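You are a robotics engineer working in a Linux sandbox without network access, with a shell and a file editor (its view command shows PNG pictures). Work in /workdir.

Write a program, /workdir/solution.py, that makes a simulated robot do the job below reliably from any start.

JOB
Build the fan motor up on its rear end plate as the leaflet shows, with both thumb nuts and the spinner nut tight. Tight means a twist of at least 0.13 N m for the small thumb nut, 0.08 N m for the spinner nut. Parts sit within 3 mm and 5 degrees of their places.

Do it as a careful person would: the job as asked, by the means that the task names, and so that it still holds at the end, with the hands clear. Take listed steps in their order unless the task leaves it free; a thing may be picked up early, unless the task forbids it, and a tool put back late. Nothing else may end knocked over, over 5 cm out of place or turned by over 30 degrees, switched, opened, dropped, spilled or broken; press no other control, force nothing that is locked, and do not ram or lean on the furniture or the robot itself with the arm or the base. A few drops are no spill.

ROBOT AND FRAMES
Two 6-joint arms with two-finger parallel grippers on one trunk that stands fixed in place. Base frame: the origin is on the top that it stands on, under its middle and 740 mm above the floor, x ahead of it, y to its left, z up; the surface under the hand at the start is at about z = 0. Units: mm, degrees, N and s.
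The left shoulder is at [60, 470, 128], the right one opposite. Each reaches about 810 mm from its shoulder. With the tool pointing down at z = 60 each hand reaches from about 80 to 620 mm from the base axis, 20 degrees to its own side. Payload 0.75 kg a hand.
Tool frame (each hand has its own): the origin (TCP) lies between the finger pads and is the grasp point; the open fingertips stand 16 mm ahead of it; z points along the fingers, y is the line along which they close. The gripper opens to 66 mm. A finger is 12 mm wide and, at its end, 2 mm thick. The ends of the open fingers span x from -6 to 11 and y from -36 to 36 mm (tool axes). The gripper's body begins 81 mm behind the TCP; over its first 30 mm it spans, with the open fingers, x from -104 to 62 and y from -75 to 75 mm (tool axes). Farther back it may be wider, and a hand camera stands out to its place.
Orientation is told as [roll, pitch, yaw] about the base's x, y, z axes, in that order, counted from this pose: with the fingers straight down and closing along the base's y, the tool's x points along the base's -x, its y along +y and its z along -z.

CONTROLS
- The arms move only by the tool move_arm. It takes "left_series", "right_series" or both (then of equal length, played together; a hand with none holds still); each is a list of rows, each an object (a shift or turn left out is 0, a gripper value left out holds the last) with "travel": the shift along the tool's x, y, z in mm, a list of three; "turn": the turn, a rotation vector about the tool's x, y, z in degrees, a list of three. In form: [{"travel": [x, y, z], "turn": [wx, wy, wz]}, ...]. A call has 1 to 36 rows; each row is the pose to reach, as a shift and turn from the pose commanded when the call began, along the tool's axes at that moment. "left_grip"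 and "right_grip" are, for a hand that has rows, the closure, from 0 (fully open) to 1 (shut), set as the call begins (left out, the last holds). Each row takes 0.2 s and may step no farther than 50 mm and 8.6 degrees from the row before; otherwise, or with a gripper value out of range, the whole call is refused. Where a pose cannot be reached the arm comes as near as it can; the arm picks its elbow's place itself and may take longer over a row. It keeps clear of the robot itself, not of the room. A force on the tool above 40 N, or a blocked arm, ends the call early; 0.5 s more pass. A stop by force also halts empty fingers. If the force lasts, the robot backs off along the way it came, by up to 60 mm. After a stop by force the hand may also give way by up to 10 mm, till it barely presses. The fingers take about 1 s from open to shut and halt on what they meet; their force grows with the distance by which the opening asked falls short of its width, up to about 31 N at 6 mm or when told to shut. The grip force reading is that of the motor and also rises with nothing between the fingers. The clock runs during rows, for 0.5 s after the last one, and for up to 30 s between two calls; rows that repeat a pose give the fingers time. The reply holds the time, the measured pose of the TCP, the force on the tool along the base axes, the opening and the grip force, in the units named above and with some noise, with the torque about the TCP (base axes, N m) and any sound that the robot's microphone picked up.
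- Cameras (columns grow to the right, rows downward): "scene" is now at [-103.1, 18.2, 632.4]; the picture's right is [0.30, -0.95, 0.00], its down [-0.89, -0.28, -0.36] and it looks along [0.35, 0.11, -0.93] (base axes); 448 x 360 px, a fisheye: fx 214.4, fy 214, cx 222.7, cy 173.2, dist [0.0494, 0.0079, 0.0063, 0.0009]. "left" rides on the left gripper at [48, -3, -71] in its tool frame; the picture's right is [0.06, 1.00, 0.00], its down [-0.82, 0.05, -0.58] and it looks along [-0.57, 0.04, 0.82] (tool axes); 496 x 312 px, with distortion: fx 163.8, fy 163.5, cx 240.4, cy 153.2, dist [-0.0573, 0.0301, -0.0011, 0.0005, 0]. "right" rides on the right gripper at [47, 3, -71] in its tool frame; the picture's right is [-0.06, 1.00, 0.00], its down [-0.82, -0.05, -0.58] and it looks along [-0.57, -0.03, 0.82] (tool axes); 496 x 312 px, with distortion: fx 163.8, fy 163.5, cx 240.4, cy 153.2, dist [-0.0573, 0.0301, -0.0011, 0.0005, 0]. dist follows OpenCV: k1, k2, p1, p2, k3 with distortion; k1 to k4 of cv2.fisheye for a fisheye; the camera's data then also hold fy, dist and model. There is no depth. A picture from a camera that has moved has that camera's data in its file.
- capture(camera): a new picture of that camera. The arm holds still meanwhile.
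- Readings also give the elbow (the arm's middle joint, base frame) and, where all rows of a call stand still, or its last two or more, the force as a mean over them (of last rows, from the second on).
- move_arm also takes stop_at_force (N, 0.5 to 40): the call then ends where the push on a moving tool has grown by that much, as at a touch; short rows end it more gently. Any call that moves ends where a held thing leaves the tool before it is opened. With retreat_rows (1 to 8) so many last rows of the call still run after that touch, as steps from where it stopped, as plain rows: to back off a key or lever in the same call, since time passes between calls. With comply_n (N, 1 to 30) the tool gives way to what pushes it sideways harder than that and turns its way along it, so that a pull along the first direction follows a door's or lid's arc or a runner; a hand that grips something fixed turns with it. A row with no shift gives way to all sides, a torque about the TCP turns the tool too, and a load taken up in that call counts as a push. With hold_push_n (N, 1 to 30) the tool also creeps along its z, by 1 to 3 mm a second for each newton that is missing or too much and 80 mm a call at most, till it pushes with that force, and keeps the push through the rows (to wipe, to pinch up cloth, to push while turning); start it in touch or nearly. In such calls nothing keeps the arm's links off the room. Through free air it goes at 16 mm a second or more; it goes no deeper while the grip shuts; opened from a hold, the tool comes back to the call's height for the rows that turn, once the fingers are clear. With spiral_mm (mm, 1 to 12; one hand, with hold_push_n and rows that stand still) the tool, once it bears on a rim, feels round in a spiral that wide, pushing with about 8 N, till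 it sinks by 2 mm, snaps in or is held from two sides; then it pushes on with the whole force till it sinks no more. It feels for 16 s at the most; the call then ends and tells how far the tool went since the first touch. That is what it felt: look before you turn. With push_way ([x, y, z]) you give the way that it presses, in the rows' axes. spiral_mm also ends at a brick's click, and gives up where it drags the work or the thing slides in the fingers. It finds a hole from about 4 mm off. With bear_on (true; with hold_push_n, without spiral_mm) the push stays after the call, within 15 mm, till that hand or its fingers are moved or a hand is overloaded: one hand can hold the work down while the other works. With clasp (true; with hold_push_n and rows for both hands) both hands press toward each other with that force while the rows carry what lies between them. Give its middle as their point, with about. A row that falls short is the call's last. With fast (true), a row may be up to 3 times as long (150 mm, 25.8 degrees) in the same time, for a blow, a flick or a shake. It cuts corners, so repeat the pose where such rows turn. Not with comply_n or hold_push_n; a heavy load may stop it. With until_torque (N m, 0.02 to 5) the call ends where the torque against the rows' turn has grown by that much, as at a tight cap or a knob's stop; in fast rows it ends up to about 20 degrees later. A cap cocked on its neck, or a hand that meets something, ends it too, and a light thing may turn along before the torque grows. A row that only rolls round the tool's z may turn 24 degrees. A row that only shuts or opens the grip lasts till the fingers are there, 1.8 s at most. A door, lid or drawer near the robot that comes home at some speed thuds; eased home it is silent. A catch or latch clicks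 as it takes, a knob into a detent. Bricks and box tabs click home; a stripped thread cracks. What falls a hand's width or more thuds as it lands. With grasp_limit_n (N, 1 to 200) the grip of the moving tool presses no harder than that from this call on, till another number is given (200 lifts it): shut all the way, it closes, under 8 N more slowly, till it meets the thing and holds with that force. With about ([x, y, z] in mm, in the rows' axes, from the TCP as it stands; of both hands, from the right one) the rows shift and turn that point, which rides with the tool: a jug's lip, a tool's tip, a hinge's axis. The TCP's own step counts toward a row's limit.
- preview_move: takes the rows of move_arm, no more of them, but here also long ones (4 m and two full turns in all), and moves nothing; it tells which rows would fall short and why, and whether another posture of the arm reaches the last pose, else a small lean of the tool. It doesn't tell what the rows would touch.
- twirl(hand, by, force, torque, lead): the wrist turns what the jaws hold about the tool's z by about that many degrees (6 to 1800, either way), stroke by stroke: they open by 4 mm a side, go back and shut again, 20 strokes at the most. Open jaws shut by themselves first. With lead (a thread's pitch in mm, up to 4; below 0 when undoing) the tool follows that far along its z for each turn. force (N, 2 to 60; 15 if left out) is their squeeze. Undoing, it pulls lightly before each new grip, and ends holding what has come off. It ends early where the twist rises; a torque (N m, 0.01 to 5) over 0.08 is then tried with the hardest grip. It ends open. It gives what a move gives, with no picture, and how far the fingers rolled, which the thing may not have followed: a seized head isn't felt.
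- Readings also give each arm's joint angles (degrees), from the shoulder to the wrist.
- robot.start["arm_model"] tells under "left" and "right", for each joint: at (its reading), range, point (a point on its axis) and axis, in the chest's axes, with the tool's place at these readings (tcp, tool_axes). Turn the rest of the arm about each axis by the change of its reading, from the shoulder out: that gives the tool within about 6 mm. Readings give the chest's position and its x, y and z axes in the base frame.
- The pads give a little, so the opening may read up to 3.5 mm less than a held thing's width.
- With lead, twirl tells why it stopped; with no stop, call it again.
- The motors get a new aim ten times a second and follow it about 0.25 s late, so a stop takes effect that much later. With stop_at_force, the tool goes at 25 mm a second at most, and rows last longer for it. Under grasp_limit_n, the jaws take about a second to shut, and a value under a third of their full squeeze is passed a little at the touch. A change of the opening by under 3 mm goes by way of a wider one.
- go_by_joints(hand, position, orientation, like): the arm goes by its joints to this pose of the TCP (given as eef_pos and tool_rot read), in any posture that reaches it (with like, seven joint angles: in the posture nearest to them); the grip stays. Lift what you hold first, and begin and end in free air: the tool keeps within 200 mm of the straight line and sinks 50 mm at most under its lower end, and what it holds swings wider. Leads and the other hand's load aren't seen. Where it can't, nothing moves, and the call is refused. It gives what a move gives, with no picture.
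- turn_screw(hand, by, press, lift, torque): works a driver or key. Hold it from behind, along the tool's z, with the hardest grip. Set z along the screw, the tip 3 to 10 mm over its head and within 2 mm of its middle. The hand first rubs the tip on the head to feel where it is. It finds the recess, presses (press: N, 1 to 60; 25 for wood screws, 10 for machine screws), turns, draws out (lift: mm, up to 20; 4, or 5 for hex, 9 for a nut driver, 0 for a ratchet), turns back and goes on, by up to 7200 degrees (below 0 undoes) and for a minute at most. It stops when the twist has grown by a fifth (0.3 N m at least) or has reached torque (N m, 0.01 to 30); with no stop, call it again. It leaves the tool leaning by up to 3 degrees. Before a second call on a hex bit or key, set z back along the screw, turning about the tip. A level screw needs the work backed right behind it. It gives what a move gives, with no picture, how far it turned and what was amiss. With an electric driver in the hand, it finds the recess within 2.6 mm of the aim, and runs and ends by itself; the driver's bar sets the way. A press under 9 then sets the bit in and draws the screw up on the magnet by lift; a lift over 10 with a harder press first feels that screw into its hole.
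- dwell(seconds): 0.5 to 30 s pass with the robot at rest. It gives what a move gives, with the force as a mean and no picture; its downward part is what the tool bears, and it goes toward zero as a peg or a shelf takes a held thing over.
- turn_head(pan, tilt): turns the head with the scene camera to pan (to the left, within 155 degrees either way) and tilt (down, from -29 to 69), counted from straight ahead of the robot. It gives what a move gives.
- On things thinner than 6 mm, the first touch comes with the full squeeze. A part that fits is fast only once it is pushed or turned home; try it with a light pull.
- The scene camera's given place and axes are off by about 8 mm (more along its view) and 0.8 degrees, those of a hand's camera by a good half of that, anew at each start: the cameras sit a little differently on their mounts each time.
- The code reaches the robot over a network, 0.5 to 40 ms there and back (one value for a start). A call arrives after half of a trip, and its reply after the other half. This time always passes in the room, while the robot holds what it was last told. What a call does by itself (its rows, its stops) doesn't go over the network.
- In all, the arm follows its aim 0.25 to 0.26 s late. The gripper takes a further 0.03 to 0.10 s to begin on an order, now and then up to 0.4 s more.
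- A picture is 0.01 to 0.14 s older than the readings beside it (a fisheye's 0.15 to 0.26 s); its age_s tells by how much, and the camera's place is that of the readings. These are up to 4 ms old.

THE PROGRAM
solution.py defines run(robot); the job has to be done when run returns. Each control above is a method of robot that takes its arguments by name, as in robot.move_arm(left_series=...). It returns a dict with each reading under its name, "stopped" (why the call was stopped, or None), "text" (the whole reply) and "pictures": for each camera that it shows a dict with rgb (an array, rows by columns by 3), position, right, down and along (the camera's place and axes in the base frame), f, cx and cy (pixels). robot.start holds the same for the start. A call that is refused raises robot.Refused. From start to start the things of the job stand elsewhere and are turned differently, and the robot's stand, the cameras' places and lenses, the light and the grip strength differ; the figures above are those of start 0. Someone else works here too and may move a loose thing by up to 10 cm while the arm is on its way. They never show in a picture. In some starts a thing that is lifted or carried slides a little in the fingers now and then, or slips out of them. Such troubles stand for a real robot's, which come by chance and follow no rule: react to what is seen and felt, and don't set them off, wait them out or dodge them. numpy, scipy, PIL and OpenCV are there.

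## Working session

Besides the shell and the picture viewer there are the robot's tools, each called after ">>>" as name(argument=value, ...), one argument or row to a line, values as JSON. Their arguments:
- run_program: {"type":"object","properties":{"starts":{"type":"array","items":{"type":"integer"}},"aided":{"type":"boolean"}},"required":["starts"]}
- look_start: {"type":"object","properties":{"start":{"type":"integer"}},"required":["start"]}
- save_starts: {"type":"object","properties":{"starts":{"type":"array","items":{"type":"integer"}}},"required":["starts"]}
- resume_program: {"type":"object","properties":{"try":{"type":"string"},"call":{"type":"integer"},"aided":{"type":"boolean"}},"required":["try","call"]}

Start 0 reads:
time: 0.0
left_eef_pos: [329.1, 333.1, 253.2]
left_tool_rot: [0.5, 0.9, -0.2]
left_force: [0.5, 0.5, 0.2]
left_moment: [0.02, 0.0, -0.05]
left_grip_width: 65.8
left_grip_force: 0.0
left_joint angles: [27.0, -10.1, 0.0, 96.4, -0.1, 94.7, 26.8]
left_elbow: [67.8, 466.1, 431.7]
right_eef_pos: [286.4, -26.0, 250.3]
right_tool_rot: [-1.1, 0.6, 0.5]
right_force: [-0.4, -0.5, -0.5]
right_moment: [0.02, 0.0, -0.01]
right_grip_width: 66.0
right_grip_force: 0.0
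right_joint angles: [63.0, 36.4, 0.0, 31.0, 0.0, 114.0, 62.4]
right_elbow: [162.5, -270.1, 332.4]
chest position: [-0.0, -0.1, 128.0]
chest axes: [[1.0, 0.0, 0.0], [0.0, 1.0, 0.0], [0.0, 0.0, 1.0]]
head pan, tilt: [17.7, 68.8]
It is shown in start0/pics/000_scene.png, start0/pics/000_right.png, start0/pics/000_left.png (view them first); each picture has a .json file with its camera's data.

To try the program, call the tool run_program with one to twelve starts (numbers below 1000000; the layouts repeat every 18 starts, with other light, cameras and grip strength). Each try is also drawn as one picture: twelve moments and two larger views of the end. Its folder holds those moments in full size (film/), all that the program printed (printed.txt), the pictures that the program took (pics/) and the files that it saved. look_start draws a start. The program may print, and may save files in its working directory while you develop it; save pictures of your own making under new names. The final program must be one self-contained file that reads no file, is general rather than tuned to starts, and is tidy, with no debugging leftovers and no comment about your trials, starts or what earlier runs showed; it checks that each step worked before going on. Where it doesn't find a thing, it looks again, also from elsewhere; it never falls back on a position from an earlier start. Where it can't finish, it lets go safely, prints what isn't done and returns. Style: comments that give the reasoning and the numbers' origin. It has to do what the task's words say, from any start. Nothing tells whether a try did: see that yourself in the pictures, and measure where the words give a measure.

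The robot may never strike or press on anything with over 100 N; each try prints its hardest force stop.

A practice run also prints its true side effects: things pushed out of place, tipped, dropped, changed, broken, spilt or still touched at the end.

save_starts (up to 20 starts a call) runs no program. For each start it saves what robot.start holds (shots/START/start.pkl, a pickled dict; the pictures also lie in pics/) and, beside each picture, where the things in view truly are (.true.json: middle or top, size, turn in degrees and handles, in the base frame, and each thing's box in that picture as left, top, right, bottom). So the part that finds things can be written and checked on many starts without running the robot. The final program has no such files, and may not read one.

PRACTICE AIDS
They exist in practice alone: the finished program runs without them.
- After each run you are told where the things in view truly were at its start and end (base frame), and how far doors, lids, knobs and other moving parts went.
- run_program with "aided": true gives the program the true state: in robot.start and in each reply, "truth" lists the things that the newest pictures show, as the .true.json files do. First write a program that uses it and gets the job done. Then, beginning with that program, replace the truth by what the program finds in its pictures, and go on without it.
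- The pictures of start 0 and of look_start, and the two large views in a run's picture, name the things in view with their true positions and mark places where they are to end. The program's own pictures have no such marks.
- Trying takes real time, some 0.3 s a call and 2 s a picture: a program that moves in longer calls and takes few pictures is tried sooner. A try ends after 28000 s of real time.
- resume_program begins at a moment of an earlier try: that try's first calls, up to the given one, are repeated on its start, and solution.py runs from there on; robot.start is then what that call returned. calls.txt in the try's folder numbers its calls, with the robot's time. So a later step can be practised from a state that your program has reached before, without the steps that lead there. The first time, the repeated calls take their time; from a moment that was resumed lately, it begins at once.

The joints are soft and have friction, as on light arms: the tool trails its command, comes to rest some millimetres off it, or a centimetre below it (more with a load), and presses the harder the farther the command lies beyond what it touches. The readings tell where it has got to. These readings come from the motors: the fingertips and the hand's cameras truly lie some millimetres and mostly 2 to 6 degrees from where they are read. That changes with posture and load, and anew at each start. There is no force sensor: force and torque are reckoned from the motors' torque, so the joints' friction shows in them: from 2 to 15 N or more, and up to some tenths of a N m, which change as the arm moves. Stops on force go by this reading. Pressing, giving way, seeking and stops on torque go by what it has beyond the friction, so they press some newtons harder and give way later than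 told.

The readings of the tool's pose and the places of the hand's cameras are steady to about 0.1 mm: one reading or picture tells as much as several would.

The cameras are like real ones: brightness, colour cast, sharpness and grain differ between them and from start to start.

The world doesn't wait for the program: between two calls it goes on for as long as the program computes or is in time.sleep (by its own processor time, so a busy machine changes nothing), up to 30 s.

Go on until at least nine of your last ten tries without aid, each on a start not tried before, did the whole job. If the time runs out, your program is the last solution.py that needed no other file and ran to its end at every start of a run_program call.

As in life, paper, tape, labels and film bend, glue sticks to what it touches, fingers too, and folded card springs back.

```bash
cd /workdir; ls -laR . | head -50; cat start0/pics/*.json; nproc; free -g; python3 -c "import cv2, numpy, scipy; print(cv2.__version__, numpy.__version__, scipy.__version__)"
```

```text
.:
total 16
drwxr-xr-x  4 agent agent 4096 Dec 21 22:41 .
drwxr-xr-x 22 root  root  4096 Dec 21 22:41 ..
drwxr-xr-x  2 agent agent 4096 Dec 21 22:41 pics
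drwxr-xr-x  3 agent agent 4096 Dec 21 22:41 start0

./pics:
total 8
drwxr-xr-x 2 agent agent 4096 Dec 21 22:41 .
drwxr-xr-x 4 agent agent 4096 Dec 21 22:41 ..

./start0:
total 12
drwxr-xr-x 3 agent agent 4096 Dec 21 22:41 .
drwxr-xr-x 4 agent agent 4096 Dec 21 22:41 ..
drwxr-xr-x 2 agent agent 4096 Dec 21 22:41 pics

./start0/pics:
total 692
drwxr-xr-x 2 agent agent   4096 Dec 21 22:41 .
drwxr-xr-x 3 agent agent   4096 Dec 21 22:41 ..
-rw-r--r-- 1 agent agent    274 Jan  1  1970 000_left.json
-rw-r--r-- 1 agent agent 211548 Jan  1  1970 000_left.png
-rw-r--r-- 1 agent agent    276 Jan  1  1970 000_right.json
-rw-r--r-- 1 agent agent 231416 Jan  1  1970 000_right.png
-rw-r--r-- 1 agent agent    269 Jan  1  1970 000_scene.json
-rw-r--r-- 1 agent agent 239641 Jan  1  1970 000_scene.png
{"position": [282.7, 330.6, 325.7], "right": [-0.0561, 0.9983, 0.0112], "down": [0.8256, 0.0401, 0.5629], "along": [0.5616, 0.0409, -0.8264], "f": 163.8, "cx": 240.4, "cy": 153.2, "fy": 163.5, "dist": [-0.0573, 0.0301, -0.0011, 0.0005, 0], "model": "radial", "age_s": 0.037}{"position": [240.4, -22.5, 322.1], "right": [0.0512, 0.9985, -0.0199], "down": [0.8231, -0.0309, 0.5672], "along": [0.5657, -0.0454, -0.8234], "f": 163.8, "cx": 240.4, "cy": 153.2, "fy": 163.5, "dist": [-0.0573, 0.0301, -0.0011, 0.0005, 0], "model": "radial", "age_s": 0.015}{"position": [-103.1, 18.2, 632.4], "right": [0.3042, -0.9526, 0.0], "down": [-0.8879, -0.2835, -0.3624], "along": [0.3452, 0.1102, -0.932], "f": 214.4, "cx": 222.7, "cy": 173.2, "fy": 214.0, "dist": [0.0494, 0.0079, 0.0063, 0.0009], "model": "fisheye", "age_s": 0.211}2
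               total        used        free      shared  buff/cache   available
Mem:               3           0           3           0           0           3
Swap:              0           0           0
4.12.0 2.3.5 1.16.1
```

View /workdir/start0/pics/000_scene.png

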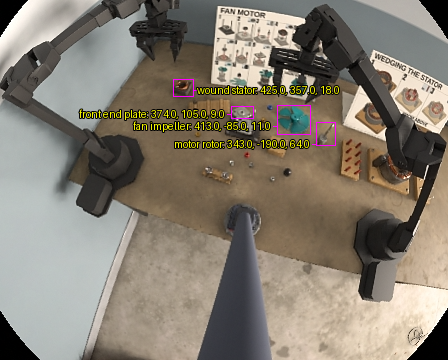

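View /workdir/start0/pics/000_right.png

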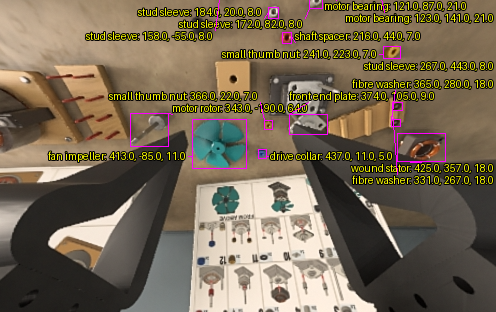

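View /workdir/start0/pics/000_left.png

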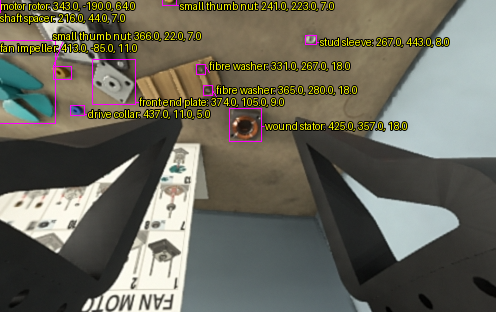

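>>> save_starts(
  starts=[0,1,2,3,4,5,6,7,8,9,10,11,12,13,14,15,16,17],
)

```text
shots/0: start.pkl, pics/000_scene.true.json, pics/000_right.true.json, pics/000_left.true.json
shots/1: start.pkl, pics/000_scene.true.json, pics/000_right.true.json, pics/000_left.true.json
shots/2: start.pkl, pics/000_scene.true.json, pics/000_right.true.json, pics/000_left.true.json
shots/3: start.pkl, pics/000_scene.true.json, pics/000_right.true.json, pics/000_left.true.json
shots/4: start.pkl, pics/000_scene.true.json, pics/000_right.true.json, pics/000_left.true.json
shots/5: start.pkl, pics/000_scene.true.json, pics/000_right.true.json, pics/000_left.true.json
shots/6: start.pkl, pics/000_scene.true.json, pics/000_right.true.json, pics/000_left.true.json
shots/7: start.pkl, pics/000_scene.true.json, pics/000_right.true.json, pics/000_left.true.json
shots/8: start.pkl, pics/000_scene.true.json, pics/000_right.true.json, pics/000_left.true.json
shots/9: start.pkl, pics/000_scene.true.json, pics/000_right.true.json, pics/000_left.true.json
shots/10: start.pkl, pics/000_scene.true.json, pics/000_right.true.json, pics/000_left.true.json
shots/11: start.pkl, pics/000_scene.true.json, pics/000_right.true.json, pics/000_left.true.json
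shots/12: start.pkl, pics/000_scene.true.json, pics/000_right.true.json, pics/000_left.true.json
shots/13: start.pkl, pics/000_scene.true.json, pics/000_right.true.json, pics/000_left.true.json
shots/14: start.pkl, pics/000_scene.true.json, pics/000_right.true.json, pics/000_left.true.json
shots/15: start.pkl, pics/000_scene.true.json, pics/000_right.true.json, pics/000_left.true.json
shots/16: start.pkl, pics/000_scene.true.json, pics/000_right.true.json, pics/000_left.true.json
shots/17: start.pkl, pics/000_scene.true.json, pics/000_right.true.json, pics/000_left.true.json
```

>>> look_start(
  start=1,
)

```text
time: 0.0
left_eef_pos: [340.5, 369.1, 253.6]
left_tool_rot: [0.4, 0.9, -0.1]
left_force: [-0.1, 0.4, -0.2]
left_moment: [-0.03, -0.03, 0.0]
left_grip_width: 65.9
left_grip_force: 0.1
left_joint angles: [19.9, -10.9, 0.0, 97.2, -0.1, 94.7, 19.7]
left_elbow: [63.2, 466.6, 436.0]
right_eef_pos: [300.4, -469.9, 323.8]
right_tool_rot: [-0.1, 1.0, 0.3]
right_force: [0.2, -0.6, 0.2]
right_moment: [0.06, 0.0, 0.01]
right_grip_width: 65.9
right_grip_force: 0.2
right_joint angles: [0.1, -19.0, 0.0, 91.1, -0.1, 109.0, -0.3]
right_elbow: [20.1, -469.2, 431.2]
chest position: [0.0, 0.1, 128.1]
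chest axes: [[1.0, 0.0, 0.0], [0.0, 1.0, 0.0], [0.0, 0.0, 1.0]]
head pan, tilt: [13.7, 52.8]
pictures: runs/002_start1/pics/000_scene.png, runs/002_start1/pics/000_right.png, runs/002_start1/pics/000_left.png
```

```bash
cd /workdir; ls -R runs shots/0; for c in scene right left; do echo == $c; cat shots/0/pics/000_$c.true.json; echo; done; python3 - <<'E'
import pickle
s=pickle.load(open('shots/0/start.pkl','rb'))
for k,v in s.items():
    if k=='pictures':
        for c,p in v.items(): print(c,{a:(b if a!='rgb' else b.shape) for a,b in p.items()})
    else: print(k,':',v)
E
```

```text
runs:
002_start1

runs/002_start1:
pics

runs/002_start1/pics:
000_left.json
000_left.png
000_right.json
000_right.png
000_scene.json
000_scene.png

shots/0:
pics
start.pkl

shots/0/pics:
000_left.json
000_left.png
000_left.true.json
000_right.json
000_right.png
000_right.true.json
000_scene.json
000_scene.png
000_scene.true.json
== scene
{"time_s": 0.0, "things": [{"name": "motor bearing", "centre": [121.0, 87.0, 21.0], "size": [22.0, 22.0, 7.0], "yaw": -92.0, "tilt": 0, "foot_top_z": [17.0, 24.0]}, {"name": "motor bearing", "centre": [123.0, 141.0, 21.0], "size": [22.0, 22.0, 7.0], "yaw": -92.0, "tilt": 0, "foot_top_z": [17.0, 24.0]}, {"name": "stud sleeve", "centre": [184.0, 20.0, 8.0], "size": [12.0, 12.0, 16.0], "yaw": 19.0, "tilt": 0, "foot_top_z": [0.0, 16.0]}, {"name": "stud sleeve", "centre": [172.0, 82.0, 8.0], "size": [12.0, 12.0, 16.0], "yaw": 125.0, "tilt": 0, "foot_top_z": [0.0, 16.0]}, {"name": "stud sleeve", "centre": [158.0, -55.0, 8.0], "size": [12.0, 12.0, 16.0], "yaw": -5.0, "tilt": 0, "foot_top_z": [0.0, 16.0]}, {"name": "stud sleeve", "centre": [267.0, 443.0, 8.0], "size": [12.0, 12.0, 16.0], "yaw": -149.0, "tilt": 0, "foot_top_z": [0.0, 16.0]}, {"name": "wound stator",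 "centre": [425.0, 357.0, 18.0], "size": [58.0, 58.0, 36.0], "yaw": 90.0, "tilt": 0, "foot_top_z": [0.0, 36.0], "box": [173, 79, 193, 96]}, {"name": "motor rotor", "centre": [343.0, -190.0, 64.0], "size": [30.0, 30.0, 127.0], "yaw": 70.0, "tilt": 0, "foot_top_z": [0.0, 127.0], "box": [316, 122, 335, 145]}, {"name": "shaft spacer", "centre": [216.0, 44.0, 7.0], "size": [14.0, 14.0, 13.0], "yaw": -60.0, "tilt": 0, "foot_top_z": [0.0, 13.0]}, {"name": "front end plate", "centre": [374.0, 105.0, 9.0], "size": [58.0, 58.0, 9.0], "yaw": -38.0, "tilt": 7, "foot_top_z": [0.0, 19.0], "box": [231, 106, 253, 118]}, {"name": "fibre washer", "centre": [365.0, 280.0, 18.0], "size": [15.0, 15.0, 2.0], "yaw": -69.0, "tilt": 0, "foot_top_z": [17.0, 20.0]}, {"name": "fibre washer", "centre": [331.0, 267.0, 18.0], "size": [15.0, 15.0, 2.0], "yaw": -69.0, "tilt": 0, "foot_top_z": [17.0, 20.0]}, {"name": "drive collar", "centre": [437.0, 11.0, 5.0], "size": [18.0, 18.0, 9.0], "yaw": 72.0, "tilt": 0, "foot_top_z": [0.0, 9.0]}, {"name": "fan impeller", "centre": [413.0, -85.0, 11.0], "size": [120.0, 120.0, 22.0], "yaw": -91.0, "tilt": 0, "foot_top_z": [0.0, 22.0], "box": [277, 105, 310, 134]}, {"name": "small thumb nut", "centre": [241.0, 223.0, 7.0], "size": [17.0, 17.0, 14.0], "yaw": -146.0, "tilt": 0, "foot_top_z": [0.0, 14.0]}, {"name": "small thumb nut", "centre": [366.0, 22.0, 7.0], "size": [17.0, 17.0, 14.0], "yaw": -139.0, "tilt": 0, "foot_top_z": [0.0, 14.0]}]}
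== right
{"time_s": 0.0, "things": [{"name": "motor bearing", "centre": [121.0, 87.0, 21.0], "size": [22.0, 22.0, 7.0], "yaw": -92.0, "tilt": 0, "foot_top_z": [17.0, 24.0], "box": [324, -68, 348, -47]}, {"name": "motor bearing", "centre": [123.0, 141.0, 21.0], "size": [22.0, 22.0, 7.0], "yaw": -92.0, "tilt": 0, "foot_top_z": [17.0, 24.0], "box": [370, -76, 398, -50]}, {"name": "stud sleeve", "centre": [184.0, 20.0, 8.0], "size": [12.0, 12.0, 16.0], "yaw": 19.0, "tilt": 0, "foot_top_z": [0.0, 16.0], "box": [268, 7, 278, 18]}, {"name": "stud sleeve", "centre": [172.0, 82.0, 8.0], "size": [12.0, 12.0, 16.0], "yaw": 125.0, "tilt": 0, "foot_top_z": [0.0, 16.0], "box": [309, -7, 322, 8]}, {"name": "stud sleeve", "centre": [158.0, -55.0, 8.0], "size": [12.0, 12.0, 16.0], "yaw": -5.0, "tilt": 0, "foot_top_z": [0.0, 16.0], "box": [219, -16, 228, -1]}, {"name": "stud sleeve", "centre": [267.0, 443.0, 8.0], "size": [12.0, 12.0, 16.0], "yaw": -149.0, "tilt": 0, "foot_top_z": [0.0, 16.0], "box": [532, 44, 576, 59]}, {"name": "wound stator", "centre": [425.0, 357.0, 18.0], "size": [58.0, 58.0, 36.0], "yaw": 90.0, "tilt": 0, "foot_top_z": [0.0, 36.0], "box": [397, 133, 445, 161]}, {"name": "motor rotor", "centre": [343.0, -190.0, 64.0], "size": [30.0, 30.0, 127.0], "yaw": 70.0, "tilt": 0, "foot_top_z": [0.0, 127.0], "box": [130, 113, 168, 146]}, {"name": "shaft spacer", "centre": [216.0, 44.0, 7.0], "size": [14.0, 14.0, 13.0], "yaw": -60.0, "tilt": 0, "foot_top_z": [0.0, 13.0], "box": [282, 32, 291, 43]}, {"name": "front end plate", "centre": [374.0, 105.0, 9.0], "size": [58.0, 58.0, 9.0], "yaw": -38.0, "tilt": 7, "foot_top_z": [0.0, 19.0], "box": [289, 114, 327, 134]}, {"name": "fibre washer", "centre": [365.0, 280.0, 18.0], "size": [15.0, 15.0, 2.0], "yaw": -69.0, "tilt": 0, "foot_top_z":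 [17.0, 20.0], "box": [391, 119, 400, 126]}, {"name": "fibre washer", "centre": [331.0, 267.0, 18.0], "size": [15.0, 15.0, 2.0], "yaw": -69.0, "tilt": 0, "foot_top_z": [17.0, 20.0], "box": [392, 102, 402, 110]}, {"name": "drive collar", "centre": [437.0, 11.0, 5.0], "size": [18.0, 18.0, 9.0], "yaw": 72.0, "tilt": 0, "foot_top_z": [0.0, 9.0], "box": [258, 149, 266, 158]}, {"name": "fan impeller", "centre": [413.0, -85.0, 11.0], "size": [120.0, 120.0, 22.0], "yaw": -91.0, "tilt": 0, "foot_top_z": [0.0, 22.0], "box": [192, 119, 246, 168]}, {"name": "small thumb nut", "centre": [241.0, 223.0, 7.0], "size": [17.0, 17.0, 14.0], "yaw": -146.0, "tilt": 0, "foot_top_z": [0.0, 14.0], "box": [383, 46, 400, 58]}, {"name": "small thumb nut", "centre": [366.0, 22.0, 7.0], "size": [17.0, 17.0, 14.0], "yaw": -139.0, "tilt": 0, "foot_top_z": [0.0, 14.0], "box": [264, 120, 272, 129]}]}
== left
{"time_s": 0.0, "things": [{"name": "motor bearing", "centre": [121.0, 87.0, 21.0], "size": [22.0, 22.0, 7.0], "yaw": -92.0, "tilt": 0, "foot_top_z": [17.0, 24.0]}, {"name": "motor bearing", "centre": [123.0, 141.0, 21.0], "size": [22.0, 22.0, 7.0], "yaw": -92.0, "tilt": 0, "foot_top_z": [17.0, 24.0]}, {"name": "stud sleeve", "centre": [184.0, 20.0, 8.0], "size": [12.0, 12.0, 16.0], "yaw": 19.0, "tilt": 0, "foot_top_z": [0.0, 16.0]}, {"name": "stud sleeve", "centre": [172.0, 82.0, 8.0], "size": [12.0, 12.0, 16.0], "yaw": 125.0, "tilt": 0, "foot_top_z": [0.0, 16.0]}, {"name": "stud sleeve", "centre": [158.0, -55.0, 8.0], "size": [12.0, 12.0, 16.0], "yaw": -5.0, "tilt": 0, "foot_top_z": [0.0, 16.0]}, {"name": "stud sleeve", "centre": [267.0, 443.0, 8.0], "size": [12.0, 12.0, 16.0], "yaw": -149.0, "tilt": 0, "foot_top_z": [0.0, 16.0], "box": [305, 35, 316, 44]}, {"name": "wound stator", "centre": [425.0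, 357.0, 18.0], "size": [58.0, 58.0, 36.0], "yaw": 90.0, "tilt": 0, "foot_top_z": [0.0, 36.0], "box": [229, 108, 261, 141]}, {"name": "motor rotor", "centre": [343.0, -190.0, 64.0], "size": [30.0, 30.0, 127.0], "yaw": 70.0, "tilt": 0, "foot_top_z": [0.0, 127.0], "box": [-261, -21, -181, 17]}, {"name": "shaft spacer", "centre": [216.0, 44.0, 7.0], "size": [14.0, 14.0, 13.0], "yaw": -60.0, "tilt": 0, "foot_top_z": [0.0, 13.0], "box": [-45, -111, 5, -74]}, {"name": "front end plate", "centre": [374.0, 105.0, 9.0], "size": [58.0, 58.0, 9.0], "yaw": -38.0, "tilt": 7, "foot_top_z": [0.0, 19.0], "box": [92, 59, 135, 104]}, {"name": "fibre washer", "centre": [365.0, 280.0, 18.0], "size": [15.0, 15.0, 2.0], "yaw": -69.0, "tilt": 0, "foot_top_z": [17.0, 20.0], "box": [203, 85, 212, 95]}, {"name": "fibre washer", "centre": [331.0, 267.0, 18.0], "size": [15.0, 15.0, 2.0], "yaw": -69.0, "tilt": 0, "foot_top_z": [17.0, 20.0], "box": [196, 64, 205, 74]}, {"name": "drive collar", "centre": [437.0, 11.0, 5.0], "size": [18.0, 18.0, 9.0], "yaw": 72.0, "tilt": 0, "foot_top_z": [0.0, 9.0], "box": [70, 105, 84, 115]}, {"name": "fan impeller", "centre": [413.0, -85.0, 11.0], "size": [120.0, 120.0, 22.0], "yaw": -91.0, "tilt": 0, "foot_top_z": [0.0, 22.0], "box": [-75, 40, 55, 123]}, {"name": "small thumb nut", "centre": [241.0, 223.0, 7.0], "size": [17.0, 17.0, 14.0], "yaw": -146.0, "tilt": 0, "foot_top_z": [0.0, 14.0], "box": [162, -14, 176, 5]}, {"name": "small thumb nut", "centre": [366.0, 22.0, 7.0], "size": [17.0, 17.0, 14.0], "yaw": -139.0, "tilt": 0, "foot_top_z": [0.0, 14.0], "box": [53, 66, 71, 79]}]}
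stopped : None
text : time: 0.0
left_eef_pos: [329.1, 333.1, 253.2]
left_tool_rot: [0.5, 0.9, -0.2]
left_force: [0.5, 0.5, 0.2]
left_moment: [0.02, 0.0, -0.05]
left_grip_width: 65.8
left_grip_force: 0.0
left_joint angles: [27.0, -10.1, 0.0, 96.4, -0.1, 94.7, 26.8]
left_elbow: [67.8, 466.1, 431.7]
right_eef_pos: [286.4, -26.0, 250.3]
right_tool_rot: [-1.1, 0.6, 0.5]
right_force: [-0.4, -0.5, -0.5]
right_moment: [0.02, 0.0, -0.01]
right_grip_width: 66.0
right_grip_force: 0.0
right_joint angles: [63.0, 36.4, 0.0, 31.0, 0.0, 114.0, 62.4]
right_elbow: [162.5, -270.1, 332.4]
chest position: [-0.0, -0.1, 128.0]
chest axes: [[1.0, 0.0, 0.0], [0.0, 1.0, 0.0], [0.0, 0.0, 1.0]]
head pan, tilt: [17.7, 68.8]
time : 0.0
left_eef_pos : [329.1, 333.1, 253.2]
left_tool_rot : [0.5, 0.9, -0.2]
left_force : [0.5, 0.5, 0.2]
left_moment : [0.02, 0.0, -0.05]
left_grip_width : 65.8
left_grip_force : 0.0
left_joint angles : [27.0, -10.1, 0.0, 96.4, -0.1, 94.7, 26.8]
left_elbow : [67.8, 466.1, 431.7]
right_eef_pos : [286.4, -26.0, 250.3]
right_tool_rot : [-1.1, 0.6, 0.5]
right_force : [-0.4, -0.5, -0.5]
right_moment : [0.02, 0.0, -0.01]
right_grip_width : 66.0
right_grip_force : 0.0
right_joint angles : [63.0, 36.4, 0.0, 31.0, 0.0, 114.0, 62.4]
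right_elbow : [162.5, -270.1, 332.4]
chest position : [-0.0, -0.1, 128.0]
chest axes : [[1.0, 0.0, 0.0], [0.0, 1.0, 0.0], [0.0, 0.0, 1.0]]
head pan, tilt : [17.7, 68.8]
scene {'position': array([-103.1,   18.2,  632.4]), 'right': array([ 0.3042, -0.9526,  0.    ]), 'down': array([-0.8879, -0.2835, -0.3624]), 'along': array([ 0.3452,  0.1102, -0.932 ]), 'f': 214.4, 'cx': 222.7, 'cy': 173.2, 'fy': 214.0, 'dist': array([0.0494, 0.0079, 0.0063, 0.0009]), 'model': 'fisheye', 'age_s': 0.211, 'rgb': (360, 448, 3)}
right {'position': array([240.4, -22.5, 322.1]), 'right': array([ 0.0512,  0.9985, -0.0199]), 'down': array([ 0.8231, -0.0309,  0.5672]), 'along': array([ 0.5657, -0.0454, -0.8234]), 'f': 163.8, 'cx': 240.4, 'cy': 153.2, 'fy': 163.5, 'dist': array([-0.0573,  0.0301, -0.0011,  0.0005,  0.    ]), 'model': 'radial', 'age_s': 0.015, 'rgb': (312, 496, 3)}
left {'position': array([282.7, 330.6, 325.7]), 'right': array([-0.0561,  0.9983,  0.0112]), 'down': array([0.8256, 0.0401, 0.5629]), 'along': array([ 0.5616,  0.0409, -0.8264]), 'f': 163.8, 'cx': 240.4, 'cy': 153.2, 'fy': 163.5, 'dist': array([-0.0573,  0.0301, -0.0011,  0.0005,  0.    ]), 'model': 'radial', 'age_s': 0.037, 'rgb': (312, 496, 3)}
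arm_model : {'left': {'at': [27.01, -10.07, 0.0, 96.43, -0.06, 94.71, 26.78], 'range': [[-175.0, 175.0], [-104.0, 70.0], [0.0, 0.0], [2.0, 178.0], [-175.0, 175.0], [-105.0, 126.0], [-175.0, 175.0]], 'point': [[60.0, 470.0, -48.0], [60.0, 470.0, 0.0], [60.0, 470.0, 0.0], [65.5, 467.2, 305.8], [243.3, 376.6, 318.5], [332.2, 331.3, 324.9], [330.6, 332.2, 220.1]], 'axis': [[0.0, 0.0, -1.0], [0.4541, 0.891, 0.0], [0.0, 0.0, 0.0], [0.4541, 0.891, 0.0], [-0.8892, 0.4532, -0.0635], [0.454, 0.891, 0.0011], [0.0161, -0.0095, 0.9998]], 'slides': [False, False, False, False, False, False, False], 'tcp': [329.1, 333.1, 125.2], 'tool_axes': [[-0.9999, 0.003, 0.0154], [0.0032, 1.0, 0.0094], [-0.0153, 0.0095, -0.9998]]}, 'right': {'at': [62.96, 36.39, 0.0, 30.95, 0.05, 113.97, 62.41], 'range': [[-175.0, 175.0], [-104.0, 70.0], [0.0, 0.0], [2.0, 178.0], [-175.0, 175.0], [-105.0, 126.0], [-175.0, 175.0]], 'point': [[60.0, -470.0, -48.0], [60.0, -470.0, 0.0], [60.0, -470.0, 0.0], [162.7, -268.8, 206.2], [246.6, -104.4, 283.2], [288.6, -22.2, 321.8], [287.4, -24.3, 217.0]], 'axis': [[0.0, 0.0, 1.0], [-0.8907, 0.4546, 0.0], [0.0, 0.0, 0.0], [-0.8907, 0.4546, 0.0], [0.4196, 0.822, 0.3852], [-0.8908, 0.4544, 0.0007], [-0.0111, -0.0201, -0.9997]], 'slides': [False, False, False, False, False, False, False], 'tcp': [286.4, -26.2, 122.1], 'tool_axes': [[-0.9999, -0.009, 0.0104], [-0.0092, 0.9998, -0.02], [-0.0103, -0.0201, -0.9997]]}}
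```

View /workdir/runs/002_start1/pics/000_scene.png

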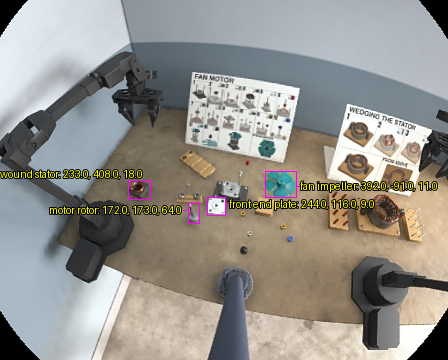

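```bash
cd /workdir; mkdir -p v; cat > tools.py <<'E'
import pickle, json, numpy as np, cv2
def start(n): return pickle.load(open(f'/workdir/shots/{n}/start.pkl','rb'))
def truth(n):
    seen={}
    for c in ('scene','left','right'):
        for t in json.load(open(f'/workdir/shots/{n}/pics/000_{c}.true.json'))['things']:
            seen[(t['name'],tuple(t['centre']))]=t
    return list(seen.values())
def up(rgb,k,name):
    cv2.imwrite(name,cv2.resize(rgb[...,::-1],None,fx=k,fy=k,interpolation=cv2.INTER_CUBIC))
E
python3 - <<'E'
from tools import *
for n in range(18):
    s=start(n)
    print('---',n,s['left_eef_pos'],s['right_eef_pos'],s['head pan, tilt'],s['pictures']['scene']['position'], s['pictures']['scene']['rgb'].shape,s['pictures']['left']['rgb'].shape,s['pictures']['left']['f'],s['pictures']['right']['f'])
    print('; '.join(f"{t['name']} {[int(x) for x in t['centre']]} y{t['yaw']:.0f} t{t['tilt']}" for t in truth(n)))
up(start(1)['pictures']['scene']['rgb'],3,'v/s1.png')
up(start(0)['pictures']['right']['rgb'],3,'v/r0.png')
E
```

```text
--- 0 [329.1, 333.1, 253.2] [286.4, -26.0, 250.3] [17.7, 68.8] [-103.1   18.2  632.4] (360, 448, 3) (312, 496, 3) 163.8 163.8
motor bearing [121, 87, 21] y-92 t0; motor bearing [123, 141, 21] y-92 t0; stud sleeve [184, 20, 8] y19 t0; stud sleeve [172, 82, 8] y125 t0; stud sleeve [158, -55, 8] y-5 t0; stud sleeve [267, 443, 8] y-149 t0; wound stator [425, 357, 18] y90 t0; motor rotor [343, -190, 64] y70 t0; shaft spacer [216, 44, 7] y-60 t0; front end plate [374, 105, 9] y-38 t7; fibre washer [365, 280, 18] y-69 t0; fibre washer [331, 267, 18] y-69 t0; drive collar [437, 11, 5] y72 t0; fan impeller [413, -85, 11] y-91 t0; small thumb nut [241, 223, 7] y-146 t0; small thumb nut [366, 22, 7] y-139 t0
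--- 1 [340.5, 369.1, 253.6] [300.4, -469.9, 323.8] [13.7, 52.8] [-81.6  19.  652. ] (360, 448, 3) (312, 496, 3) 163.8 163.8
motor bearing [256, 190, 21] y-78 t0; motor bearing [246, 243, 21] y-78 t0; stud sleeve [293, -113, 8] y32 t0; stud sleeve [303, 238, 8] y-110 t0; stud sleeve [171, -12, 8] y135 t0; stud sleeve [403, 63, 8] y-2 t0; wound stator [233, 408, 18] y82 t0; motor rotor [172, 173, 64] y-126 t0; shaft spacer [460, 46, 7] y66 t0; front end plate [244, 116, 9] y-172 t8; fibre washer [449, 275, 18] y-118 t0; fibre washer [418, 292, 18] y-118 t0; drive collar [182, -146, 5] y83 t0; fan impeller [392, -91, 11] y106 t0; small thumb nut [236, 23, 7] y53 t0; small thumb nut [218, -117, 7] y-163 t0
--- 2 [305.3, 179.3, 252.0] [341.3, -86.1, 250.2] [-19.6, 68.6] [-103.6  -20.2  632.5] (360, 448, 3) (312, 496, 3) 163.8 163.8
motor bearing [253, 178, 21] y-109 t0; motor bearing [270, 229, 21] y-109 t0; stud sleeve [168, 139, 8] y88 t0; stud sleeve [264, 60, 8] y42 t0; stud sleeve [404, 75, 8] y46 t0; wound stator [389, 3, 18] y64 t0; motor rotor [127, 54, 64] y7 t0; shaft spacer [325, 301, 7] y-128 t0; front end plate [224, 333, 5] y76 t0; fibre washer [406, 241, 18] y-92 t0; fibre washer [370, 242, 18] y-92 t0; drive collar [449, -250, 5] y-14 t0; fan impeller [415, -138, 11] y-92 t0; small thumb nut [389, -281, 7] y118 t0; spinner nut [255, 15, 12] y-70 t0; rotor block [275, -95, 13] y-90 t0
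--- 3 [309.9, 427.3, 331.6] [300.4, -469.8, 324.1] [10.3, 64.6] [-95.3  11.7 637. ] (360, 448, 3) (312, 496, 3) 163.8 163.8
motor bearing [279, 294, 21] y-83 t0; motor bearing [273, 347, 21] y-83 t0; stud sleeve [345, 324, 8] y-4 t0; stud sleeve [160, 104, 8] y-137 t0; stud sleeve [199, 96, 8] y70 t0; wound stator [72, 290, 18] y-102 t0; motor rotor [232, 188, 64] y148 t0; shaft spacer [358, 97, 7] y-143 t0; front end plate [221, 481, 5] y-143 t0; fan impeller [382, 9, 11] y-92 t0; small thumb nut [384, -94, 7] y-49 t0; small thumb nut [248, -23, 7] y155 t0; spinner nut [176, -14, 12] y102 t0; bearing rest [276, 321, 9] y-83 t0; stator leaflet [559, -390, 133] y-90 t0; parts rest [428, 302, 9] y-79 t0
--- 4 [276.0, 315.0, 348.1] [300.0, -469.2, 324.0] [31.7, 44.1] [-83.8  47.  665.1] (360, 448, 3) (312, 496, 3) 163.8 163.8
motor bearing [269, 239, 21] y-103 t0; motor bearing [281, 292, 21] y-103 t0; stud sleeve [326, 187, 8] y74 t0; stud sleeve [90, 133, 8] y140 t0; stud sleeve [272, 167, 8] y2 t0; wound stator [215, 112, 18] y167 t0; motor rotor [102, 52, 64] y-39 t0; shaft spacer [212, 253, 7] y17 t0; front end plate [420, 116, 10] y-83 t11; fibre washer [433, 253, 18] y-92 t0; fibre washer [397, 254, 18] y-92 t0; drive collar [142, 122, 5] y-132 t0; fan impeller [404, -61, 11] y105 t0; small thumb nut [299, -170, 7] y-2 t0; small thumb nut [262, -165, 7] y-44 t0; spinner nut [206, 45, 12] y-7 t0
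--- 5 [304.8, 287.7, 339.1] [287.1, -16.7, 249.5] [30.0, 61.8] [-99.8  34.8 640.3] (360, 448, 3) (312, 496, 3) 163.8 163.8
motor bearing [158, 189, 21] y-111 t0; motor bearing [177, 240, 21] y-111 t0; stud sleeve [390, 35, 8] y16 t0; stud sleeve [172, -26, 8] y-29 t0; stud sleeve [243, 25, 8] y130 t0; stud sleeve [387, 355, 8] y159 t0; wound stator [110, 33, 18] y173 t0; motor rotor [252, 134, 64] y-23 t0; front end plate [328, 351, 5] y-88 t0; drive collar [147, -114, 5] y-8 t0; fan impeller [403, -111, 11] y177 t0; small thumb nut [433, 48, 7] y11 t0; small thumb nut [306, 163, 7] y36 t0; spinner nut [272, -124, 12] y-130 t0; rotor block [275, -45, 13] y-90 t0; parts rest [410, 220, 9] y-90 t0
--- 6 [306.4, 178.0, 283.0] [340.4, -89.7, 250.4] [-7.6, 68.8] [-100.8   -7.9  632.4] (360, 448, 3) (312, 496, 3) 163.8 163.8
motor bearing [213, 39, 21] y-97 t0; motor bearing [219, 92, 21] y-97 t0; stud sleeve [195, -46, 8] y-32 t0; stud sleeve [367, 74, 8] y15 t0; stud sleeve [218, 198, 8] y127 t0; wound stator [319, 254, 18] y161 t0; motor rotor [365, -1, 64] y-67 t0; shaft spacer [241, 294, 7] y65 t0; front end plate [174, -77, 19] y-159 t3; fibre washer [428, 220, 18] y-90 t0; fibre washer [392, 220, 18] y-90 t0; drive collar [176, -184, 5] y67 t0; fan impeller [389, -131, 11] y-95 t0; small thumb nut [172, -92, 7] y-78 t0; spinner nut [525, -217, 12] y7 t0; rotor block [275, -95, 13] y-90 t0
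--- 7 [280.3, 310.8, 310.1] [300.5, -470.3, 323.9] [31.2, 59.7] [-98.2  37.4 642.9] (360, 448, 3) (312, 496, 3) 163.8 163.8
motor bearing [246, 190, 21] y-89 t0; motor bearing [245, 244, 21] y-89 t0; stud sleeve [112, 163, 8] y-7 t0; stud sleeve [389, 43, 8] y127 t0; wound stator [364, 397, 18] y-53 t0; motor rotor [310, -189, 64] y-125 t0; shaft spacer [176, 269, 7] y-19 t0; front end plate [201, 98, 5] y71 t0; drive collar [434, 39, 5] y180 t0; fan impeller [395, -62, 11] y-73 t0; small thumb nut [416, 109, 7] y-105 t0; small thumb nut [294, 182, 7] y112 t0; spinner nut [485, -192, 12] y34 t0; bearing rest [245, 217, 9] y-89 t0; parts rest [375, 240, 9] y-82 t0; wide wedge [297, -334, 26] y-90 t0
--- 8 [338.5, 462.4, 273.1] [300.4, -469.6, 324.0] [36.7, 55.3] [-97.7  46.4 648.6] (360, 448, 3) (312, 496, 3) 163.8 163.8
motor bearing [222, 238, 21] y-99 t0; motor bearing [230, 291, 21] y-99 t0; stud sleeve [223, 7, 8] y-130 t0; stud sleeve [388, 43, 8] y167 t0; stud sleeve [218, 82, 8] y-77 t0; wound stator [397, 392, 18] y-159 t0; motor rotor [298, 156, 64] y52 t0; shaft spacer [308, 347, 7] y81 t0; front end plate [153, 274, 5] y-79 t0; fibre washer [407, 236, 18] y-78 t0; fibre washer [372, 228, 18] y-78 t0; drive collar [167, -170, 5] y-56 t0; fan impeller [351, -154, 11] y-88 t0; small thumb nut [281, 210, 7] y-96 t0; small thumb nut [188, 124, 7] y78 t0; spinner nut [122, 73, 12] y54 t0
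--- 9 [369.8, 423.6, 252.8] [300.2, -469.8, 324.1] [-10.6, 68.8] [-101.3  -11.   632.4] (360, 448, 3) (312, 496, 3) 163.8 163.8
motor bearing [337, 159, 21] y-93 t0; motor bearing [339, 213, 21] y-93 t0; stud sleeve [194, 53, 8] y18 t0; stud sleeve [239, 246, 8] y147 t0; stud sleeve [278, 263, 8] y122 t0; wound stator [139, 130, 18] y169 t0; motor rotor [246, 88, 64] y-133 t0; shaft spacer [363, 60, 7] y-114 t0; front end plate [442, 264, 23] y113 t3; fan impeller [389, -45, 11] y-89 t0; small thumb nut [246, 157, 7] y146 t0; small thumb nut [460, 90, 7] y-58 t0; spinner nut [147, -191, 12] y-163 t0; parts rest [441, 232, 9] y-90 t0; bearing rest [338, 186, 9] y-93 t0; wide wedge [261, -296, 26] y-90 t0
--- 10 [269.4, 321.0, 365.2] [300.2, -469.5, 323.8] [11.2, 68.8] [-101.4   11.6  632.4] (360, 448, 3) (312, 496, 3) 163.8 163.8
motor bearing [272, 215, 21] y-90 t0; motor bearing [271, 269, 21] y-90 t0; stud sleeve [389, 40, 8] y-24 t0; stud sleeve [439, 97, 8] y-8 t0; stud sleeve [261, 17, 8] y79 t0; wound stator [62, 206, 18] y86 t0; motor rotor [183, 80, 64] y33 t0; shaft spacer [445, 62, 7] y-43 t0; front end plate [359, 293, 22] y78 t0; drive collar [387, 128, 5] y84 t0; fan impeller [395, -72, 11] y-84 t0; small thumb nut [218, -64, 7] y164 t0; small thumb nut [292, -244, 7] y-12 t0; spinner nut [146, -97, 12] y180 t0; wide wedge [297, -334, 26] y-90 t0; wide wedge [333, -334, 26] y-90 t0
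--- 11 [298.4, 336.1, 253.6] [300.2, -469.4, 324.4] [31.0, 51.9] [-90.   42.1 653.4] (360, 448, 3) (312, 496, 3) 163.8 163.8
motor bearing [175, 168, 21] y-89 t0; motor bearing [173, 222, 21] y-89 t0; stud sleeve [192, 82, 8] y128 t0; wound stator [259, 196, 18] y-81 t0; motor rotor [139, -147, 64] y-52 t0; shaft spacer [324, 54, 7] y91 t0; front end plate [376, 306, 5] y-2 t0; fibre washer [378, 220, 18] y-90 t0; fibre washer [342, 220, 18] y-90 t0; drive collar [245, 97, 5] y93 t0; fan impeller [345, -94, 11] y-81 t0; small thumb nut [188, -35, 7] y-117 t0; spinner nut [249, -200, 12] y152 t0; parts rest [360, 170, 9] y-90 t0; bearing rest [174, 195, 9] y-89 t0; wide wedge [283, -384, 26] y-90 t0
--- 12 [344.8, 446.5, 253.0] [300.2, -469.2, 324.2] [31.3, 65.3] [-104.7   33.6  636.2] (360, 448, 3) (312, 496, 3) 163.8 163.8
stud sleeve [209, 440, 8] y118 t0; stud sleeve [354, 116, 8] y58 t0; wound stator [105, 328, 18] y-76 t0; motor rotor [40, -122, 64] y-164 t0; front end plate [282, 309, 5] y-166 t0; fibre washer [384, 278, 18] y-80 t0; fibre washer [348, 272, 18] y-80 t0; fan impeller [250, -165, 11] y109 t0; small thumb nut [300, -37, 7] y95 t0; spinner nut [239, 171, 12] y-17 t0; stator leaflet [509, -490, 133] y-90 t0; parts rest [375, 226, 9] y-80 t0; wide wedge [211, -334, 26] y-90 t0; wide wedge block [265, -315, 9] y-90 t0; wide wedge [211, -296, 26] y-90 t0; bearing rest [85, 186, 9] y-114 t0
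--- 13 [345.3, 236.2, 251.8] [344.3, -74.1, 250.3] [18.0, 68.8] [-103.2   18.4  632.4] (360, 448, 3) (312, 496, 3) 163.8 163.8
motor bearing [276, 199, 21] y-67 t0; motor bearing [255, 249, 21] y-67 t0; stud sleeve [211, 6, 8] y-15 t0; stud sleeve [377, 52, 8] y34 t0; wound stator [108, 101, 18] y-44 t0; motor rotor [151, -335, 64] y-1 t0; front end plate [361, 333, 5] y178 t0; fibre washer [381, 222, 18] y-94 t0; fibre washer [345, 224, 18] y-94 t0; drive collar [329, -24, 5] y-171 t0; fan impeller [335, -125, 11] y-84 t0; small thumb nut [229, -168, 7] y-162 t0; spinner nut [346, -277, 12] y178 t0; parts rest [360, 173, 9] y-94 t0; bearing rest [266, 224, 9] y-67 t0; rotor block [225, -95, 13] y-90 t0
--- 14 [318.8, 271.8, 290.9] [286.5, -26.5, 250.0] [22.5, 53.3] [-86.   30.7 651.4] (360, 448, 3) (312, 496, 3) 163.8 163.8
motor bearing [186, 132, 21] y-84 t0; motor bearing [180, 185, 21] y-84 t0; stud sleeve [433, 300, 8] y-93 t0; stud sleeve [127, -49, 8] y-177 t0; stud sleeve [268, 235, 8] y143 t0; stud sleeve [187, 277, 8] y-53 t0; wound stator [283, 322, 18] y-153 t0; motor rotor [210, 69, 64] y-62 t0; front end plate [342, 150, 9] y-65 t9; fibre washer [363, 105, 18] y-64 t0; fibre washer [331, 89, 18] y-64 t0; drive collar [263, 139, 5] y-147 t0; fan impeller [336, -139, 11] y-87 t0; small thumb nut [29, -157, 7] y-138 t0; small thumb nut [280, -42, 7] y-4 t0; spinner nut [194, -3, 12] y96 t0
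--- 15 [307.5, 175.3, 252.1] [344.1, -72.1, 250.5] [-9.0, 44.7] [-72.1 -14.  664.1] (360, 448, 3) (312, 496, 3) 163.8 163.8
motor bearing [194, 124, 21] y-87 t0; motor bearing [191, 177, 21] y-87 t0; stud sleeve [193, 37, 8] y-69 t0; stud sleeve [353, 246, 8] y-166 t0; stud sleeve [391, 33, 8] y-72 t0; wound stator [121, 179, 18] y84 t0; motor rotor [111, 38, 64] y-171 t0; shaft spacer [203, -35, 7] y-49 t0; front end plate [262, 187, 5] y161 t0; fibre washer [389, 187, 18] y-98 t0; fibre washer [353, 192, 18] y-98 t0; drive collar [298, -37, 5] y179 t0; fan impeller [337, -142, 11] y90 t0; small thumb nut [325, -247, 7] y-49 t0; small thumb nut [243, -206, 7] y28 t0; spinner nut [164, -239, 12] y-82 t0
--- 16 [299.2, 188.6, 251.8] [338.8, -94.7, 250.5] [19.8, 68.8] [-103.9   20.2  632.4] (360, 448, 3) (312, 496, 3) 163.8 163.8
motor bearing [224, 163, 21] y-64 t0; motor bearing [200, 212, 21] y-64 t0; stud sleeve [204, 99, 8] y54 t0; stud sleeve [191, -31, 8] y-2 t0; stud sleeve [313, 112, 8] y3 t0; stud sleeve [397, 102, 8] y60 t0; wound stator [169, 33, 18] y50 t0; motor rotor [133, 238, 64] y51 t0; shaft spacer [215, 292, 7] y-19 t0; front end plate [337, 308, 15] y132 t20; fibre washer [350, 278, 20] y-78 t13; fibre washer [315, 269, 18] y-77 t0; drive collar [431, -47, 5] y-31 t0; fan impeller [372, -165, 11] y-119 t0; small thumb nut [238, -37, 7] y140 t0; spinner nut [386, 47, 12] y105 t0
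--- 17 [320.4, 465.4, 343.3] [300.4, -469.5, 324.0] [24.7, 48.7] [-82.6  35.6 658.1] (360, 448, 3) (312, 496, 3) 163.8 163.8
motor bearing [225, 133, 21] y-69 t0; motor bearing [205, 183, 21] y-69 t0; stud sleeve [148, 172, 8] y-28 t0; stud sleeve [440, 87, 8] y171 t0; stud sleeve [291, 9, 8] y9 t0; stud sleeve [256, 295, 8] y-125 t0; wound stator [178, 327, 18] y-128 t0; motor rotor [297, 215, 64] y-175 t0; shaft spacer [254, 363, 7] y112 t0; front end plate [394, 294, 24] y21 t1; drive collar [145, 107, 5] y-7 t0; fan impeller [389, -126, 11] y-78 t0; small thumb nut [255, 9, 7] y172 t0; spinner nut [140, -111, 12] y105 t0; narrow wedge [297, -646, 26] y-90 t0; stator leaflet [559, -490, 133] y-90 t0
```

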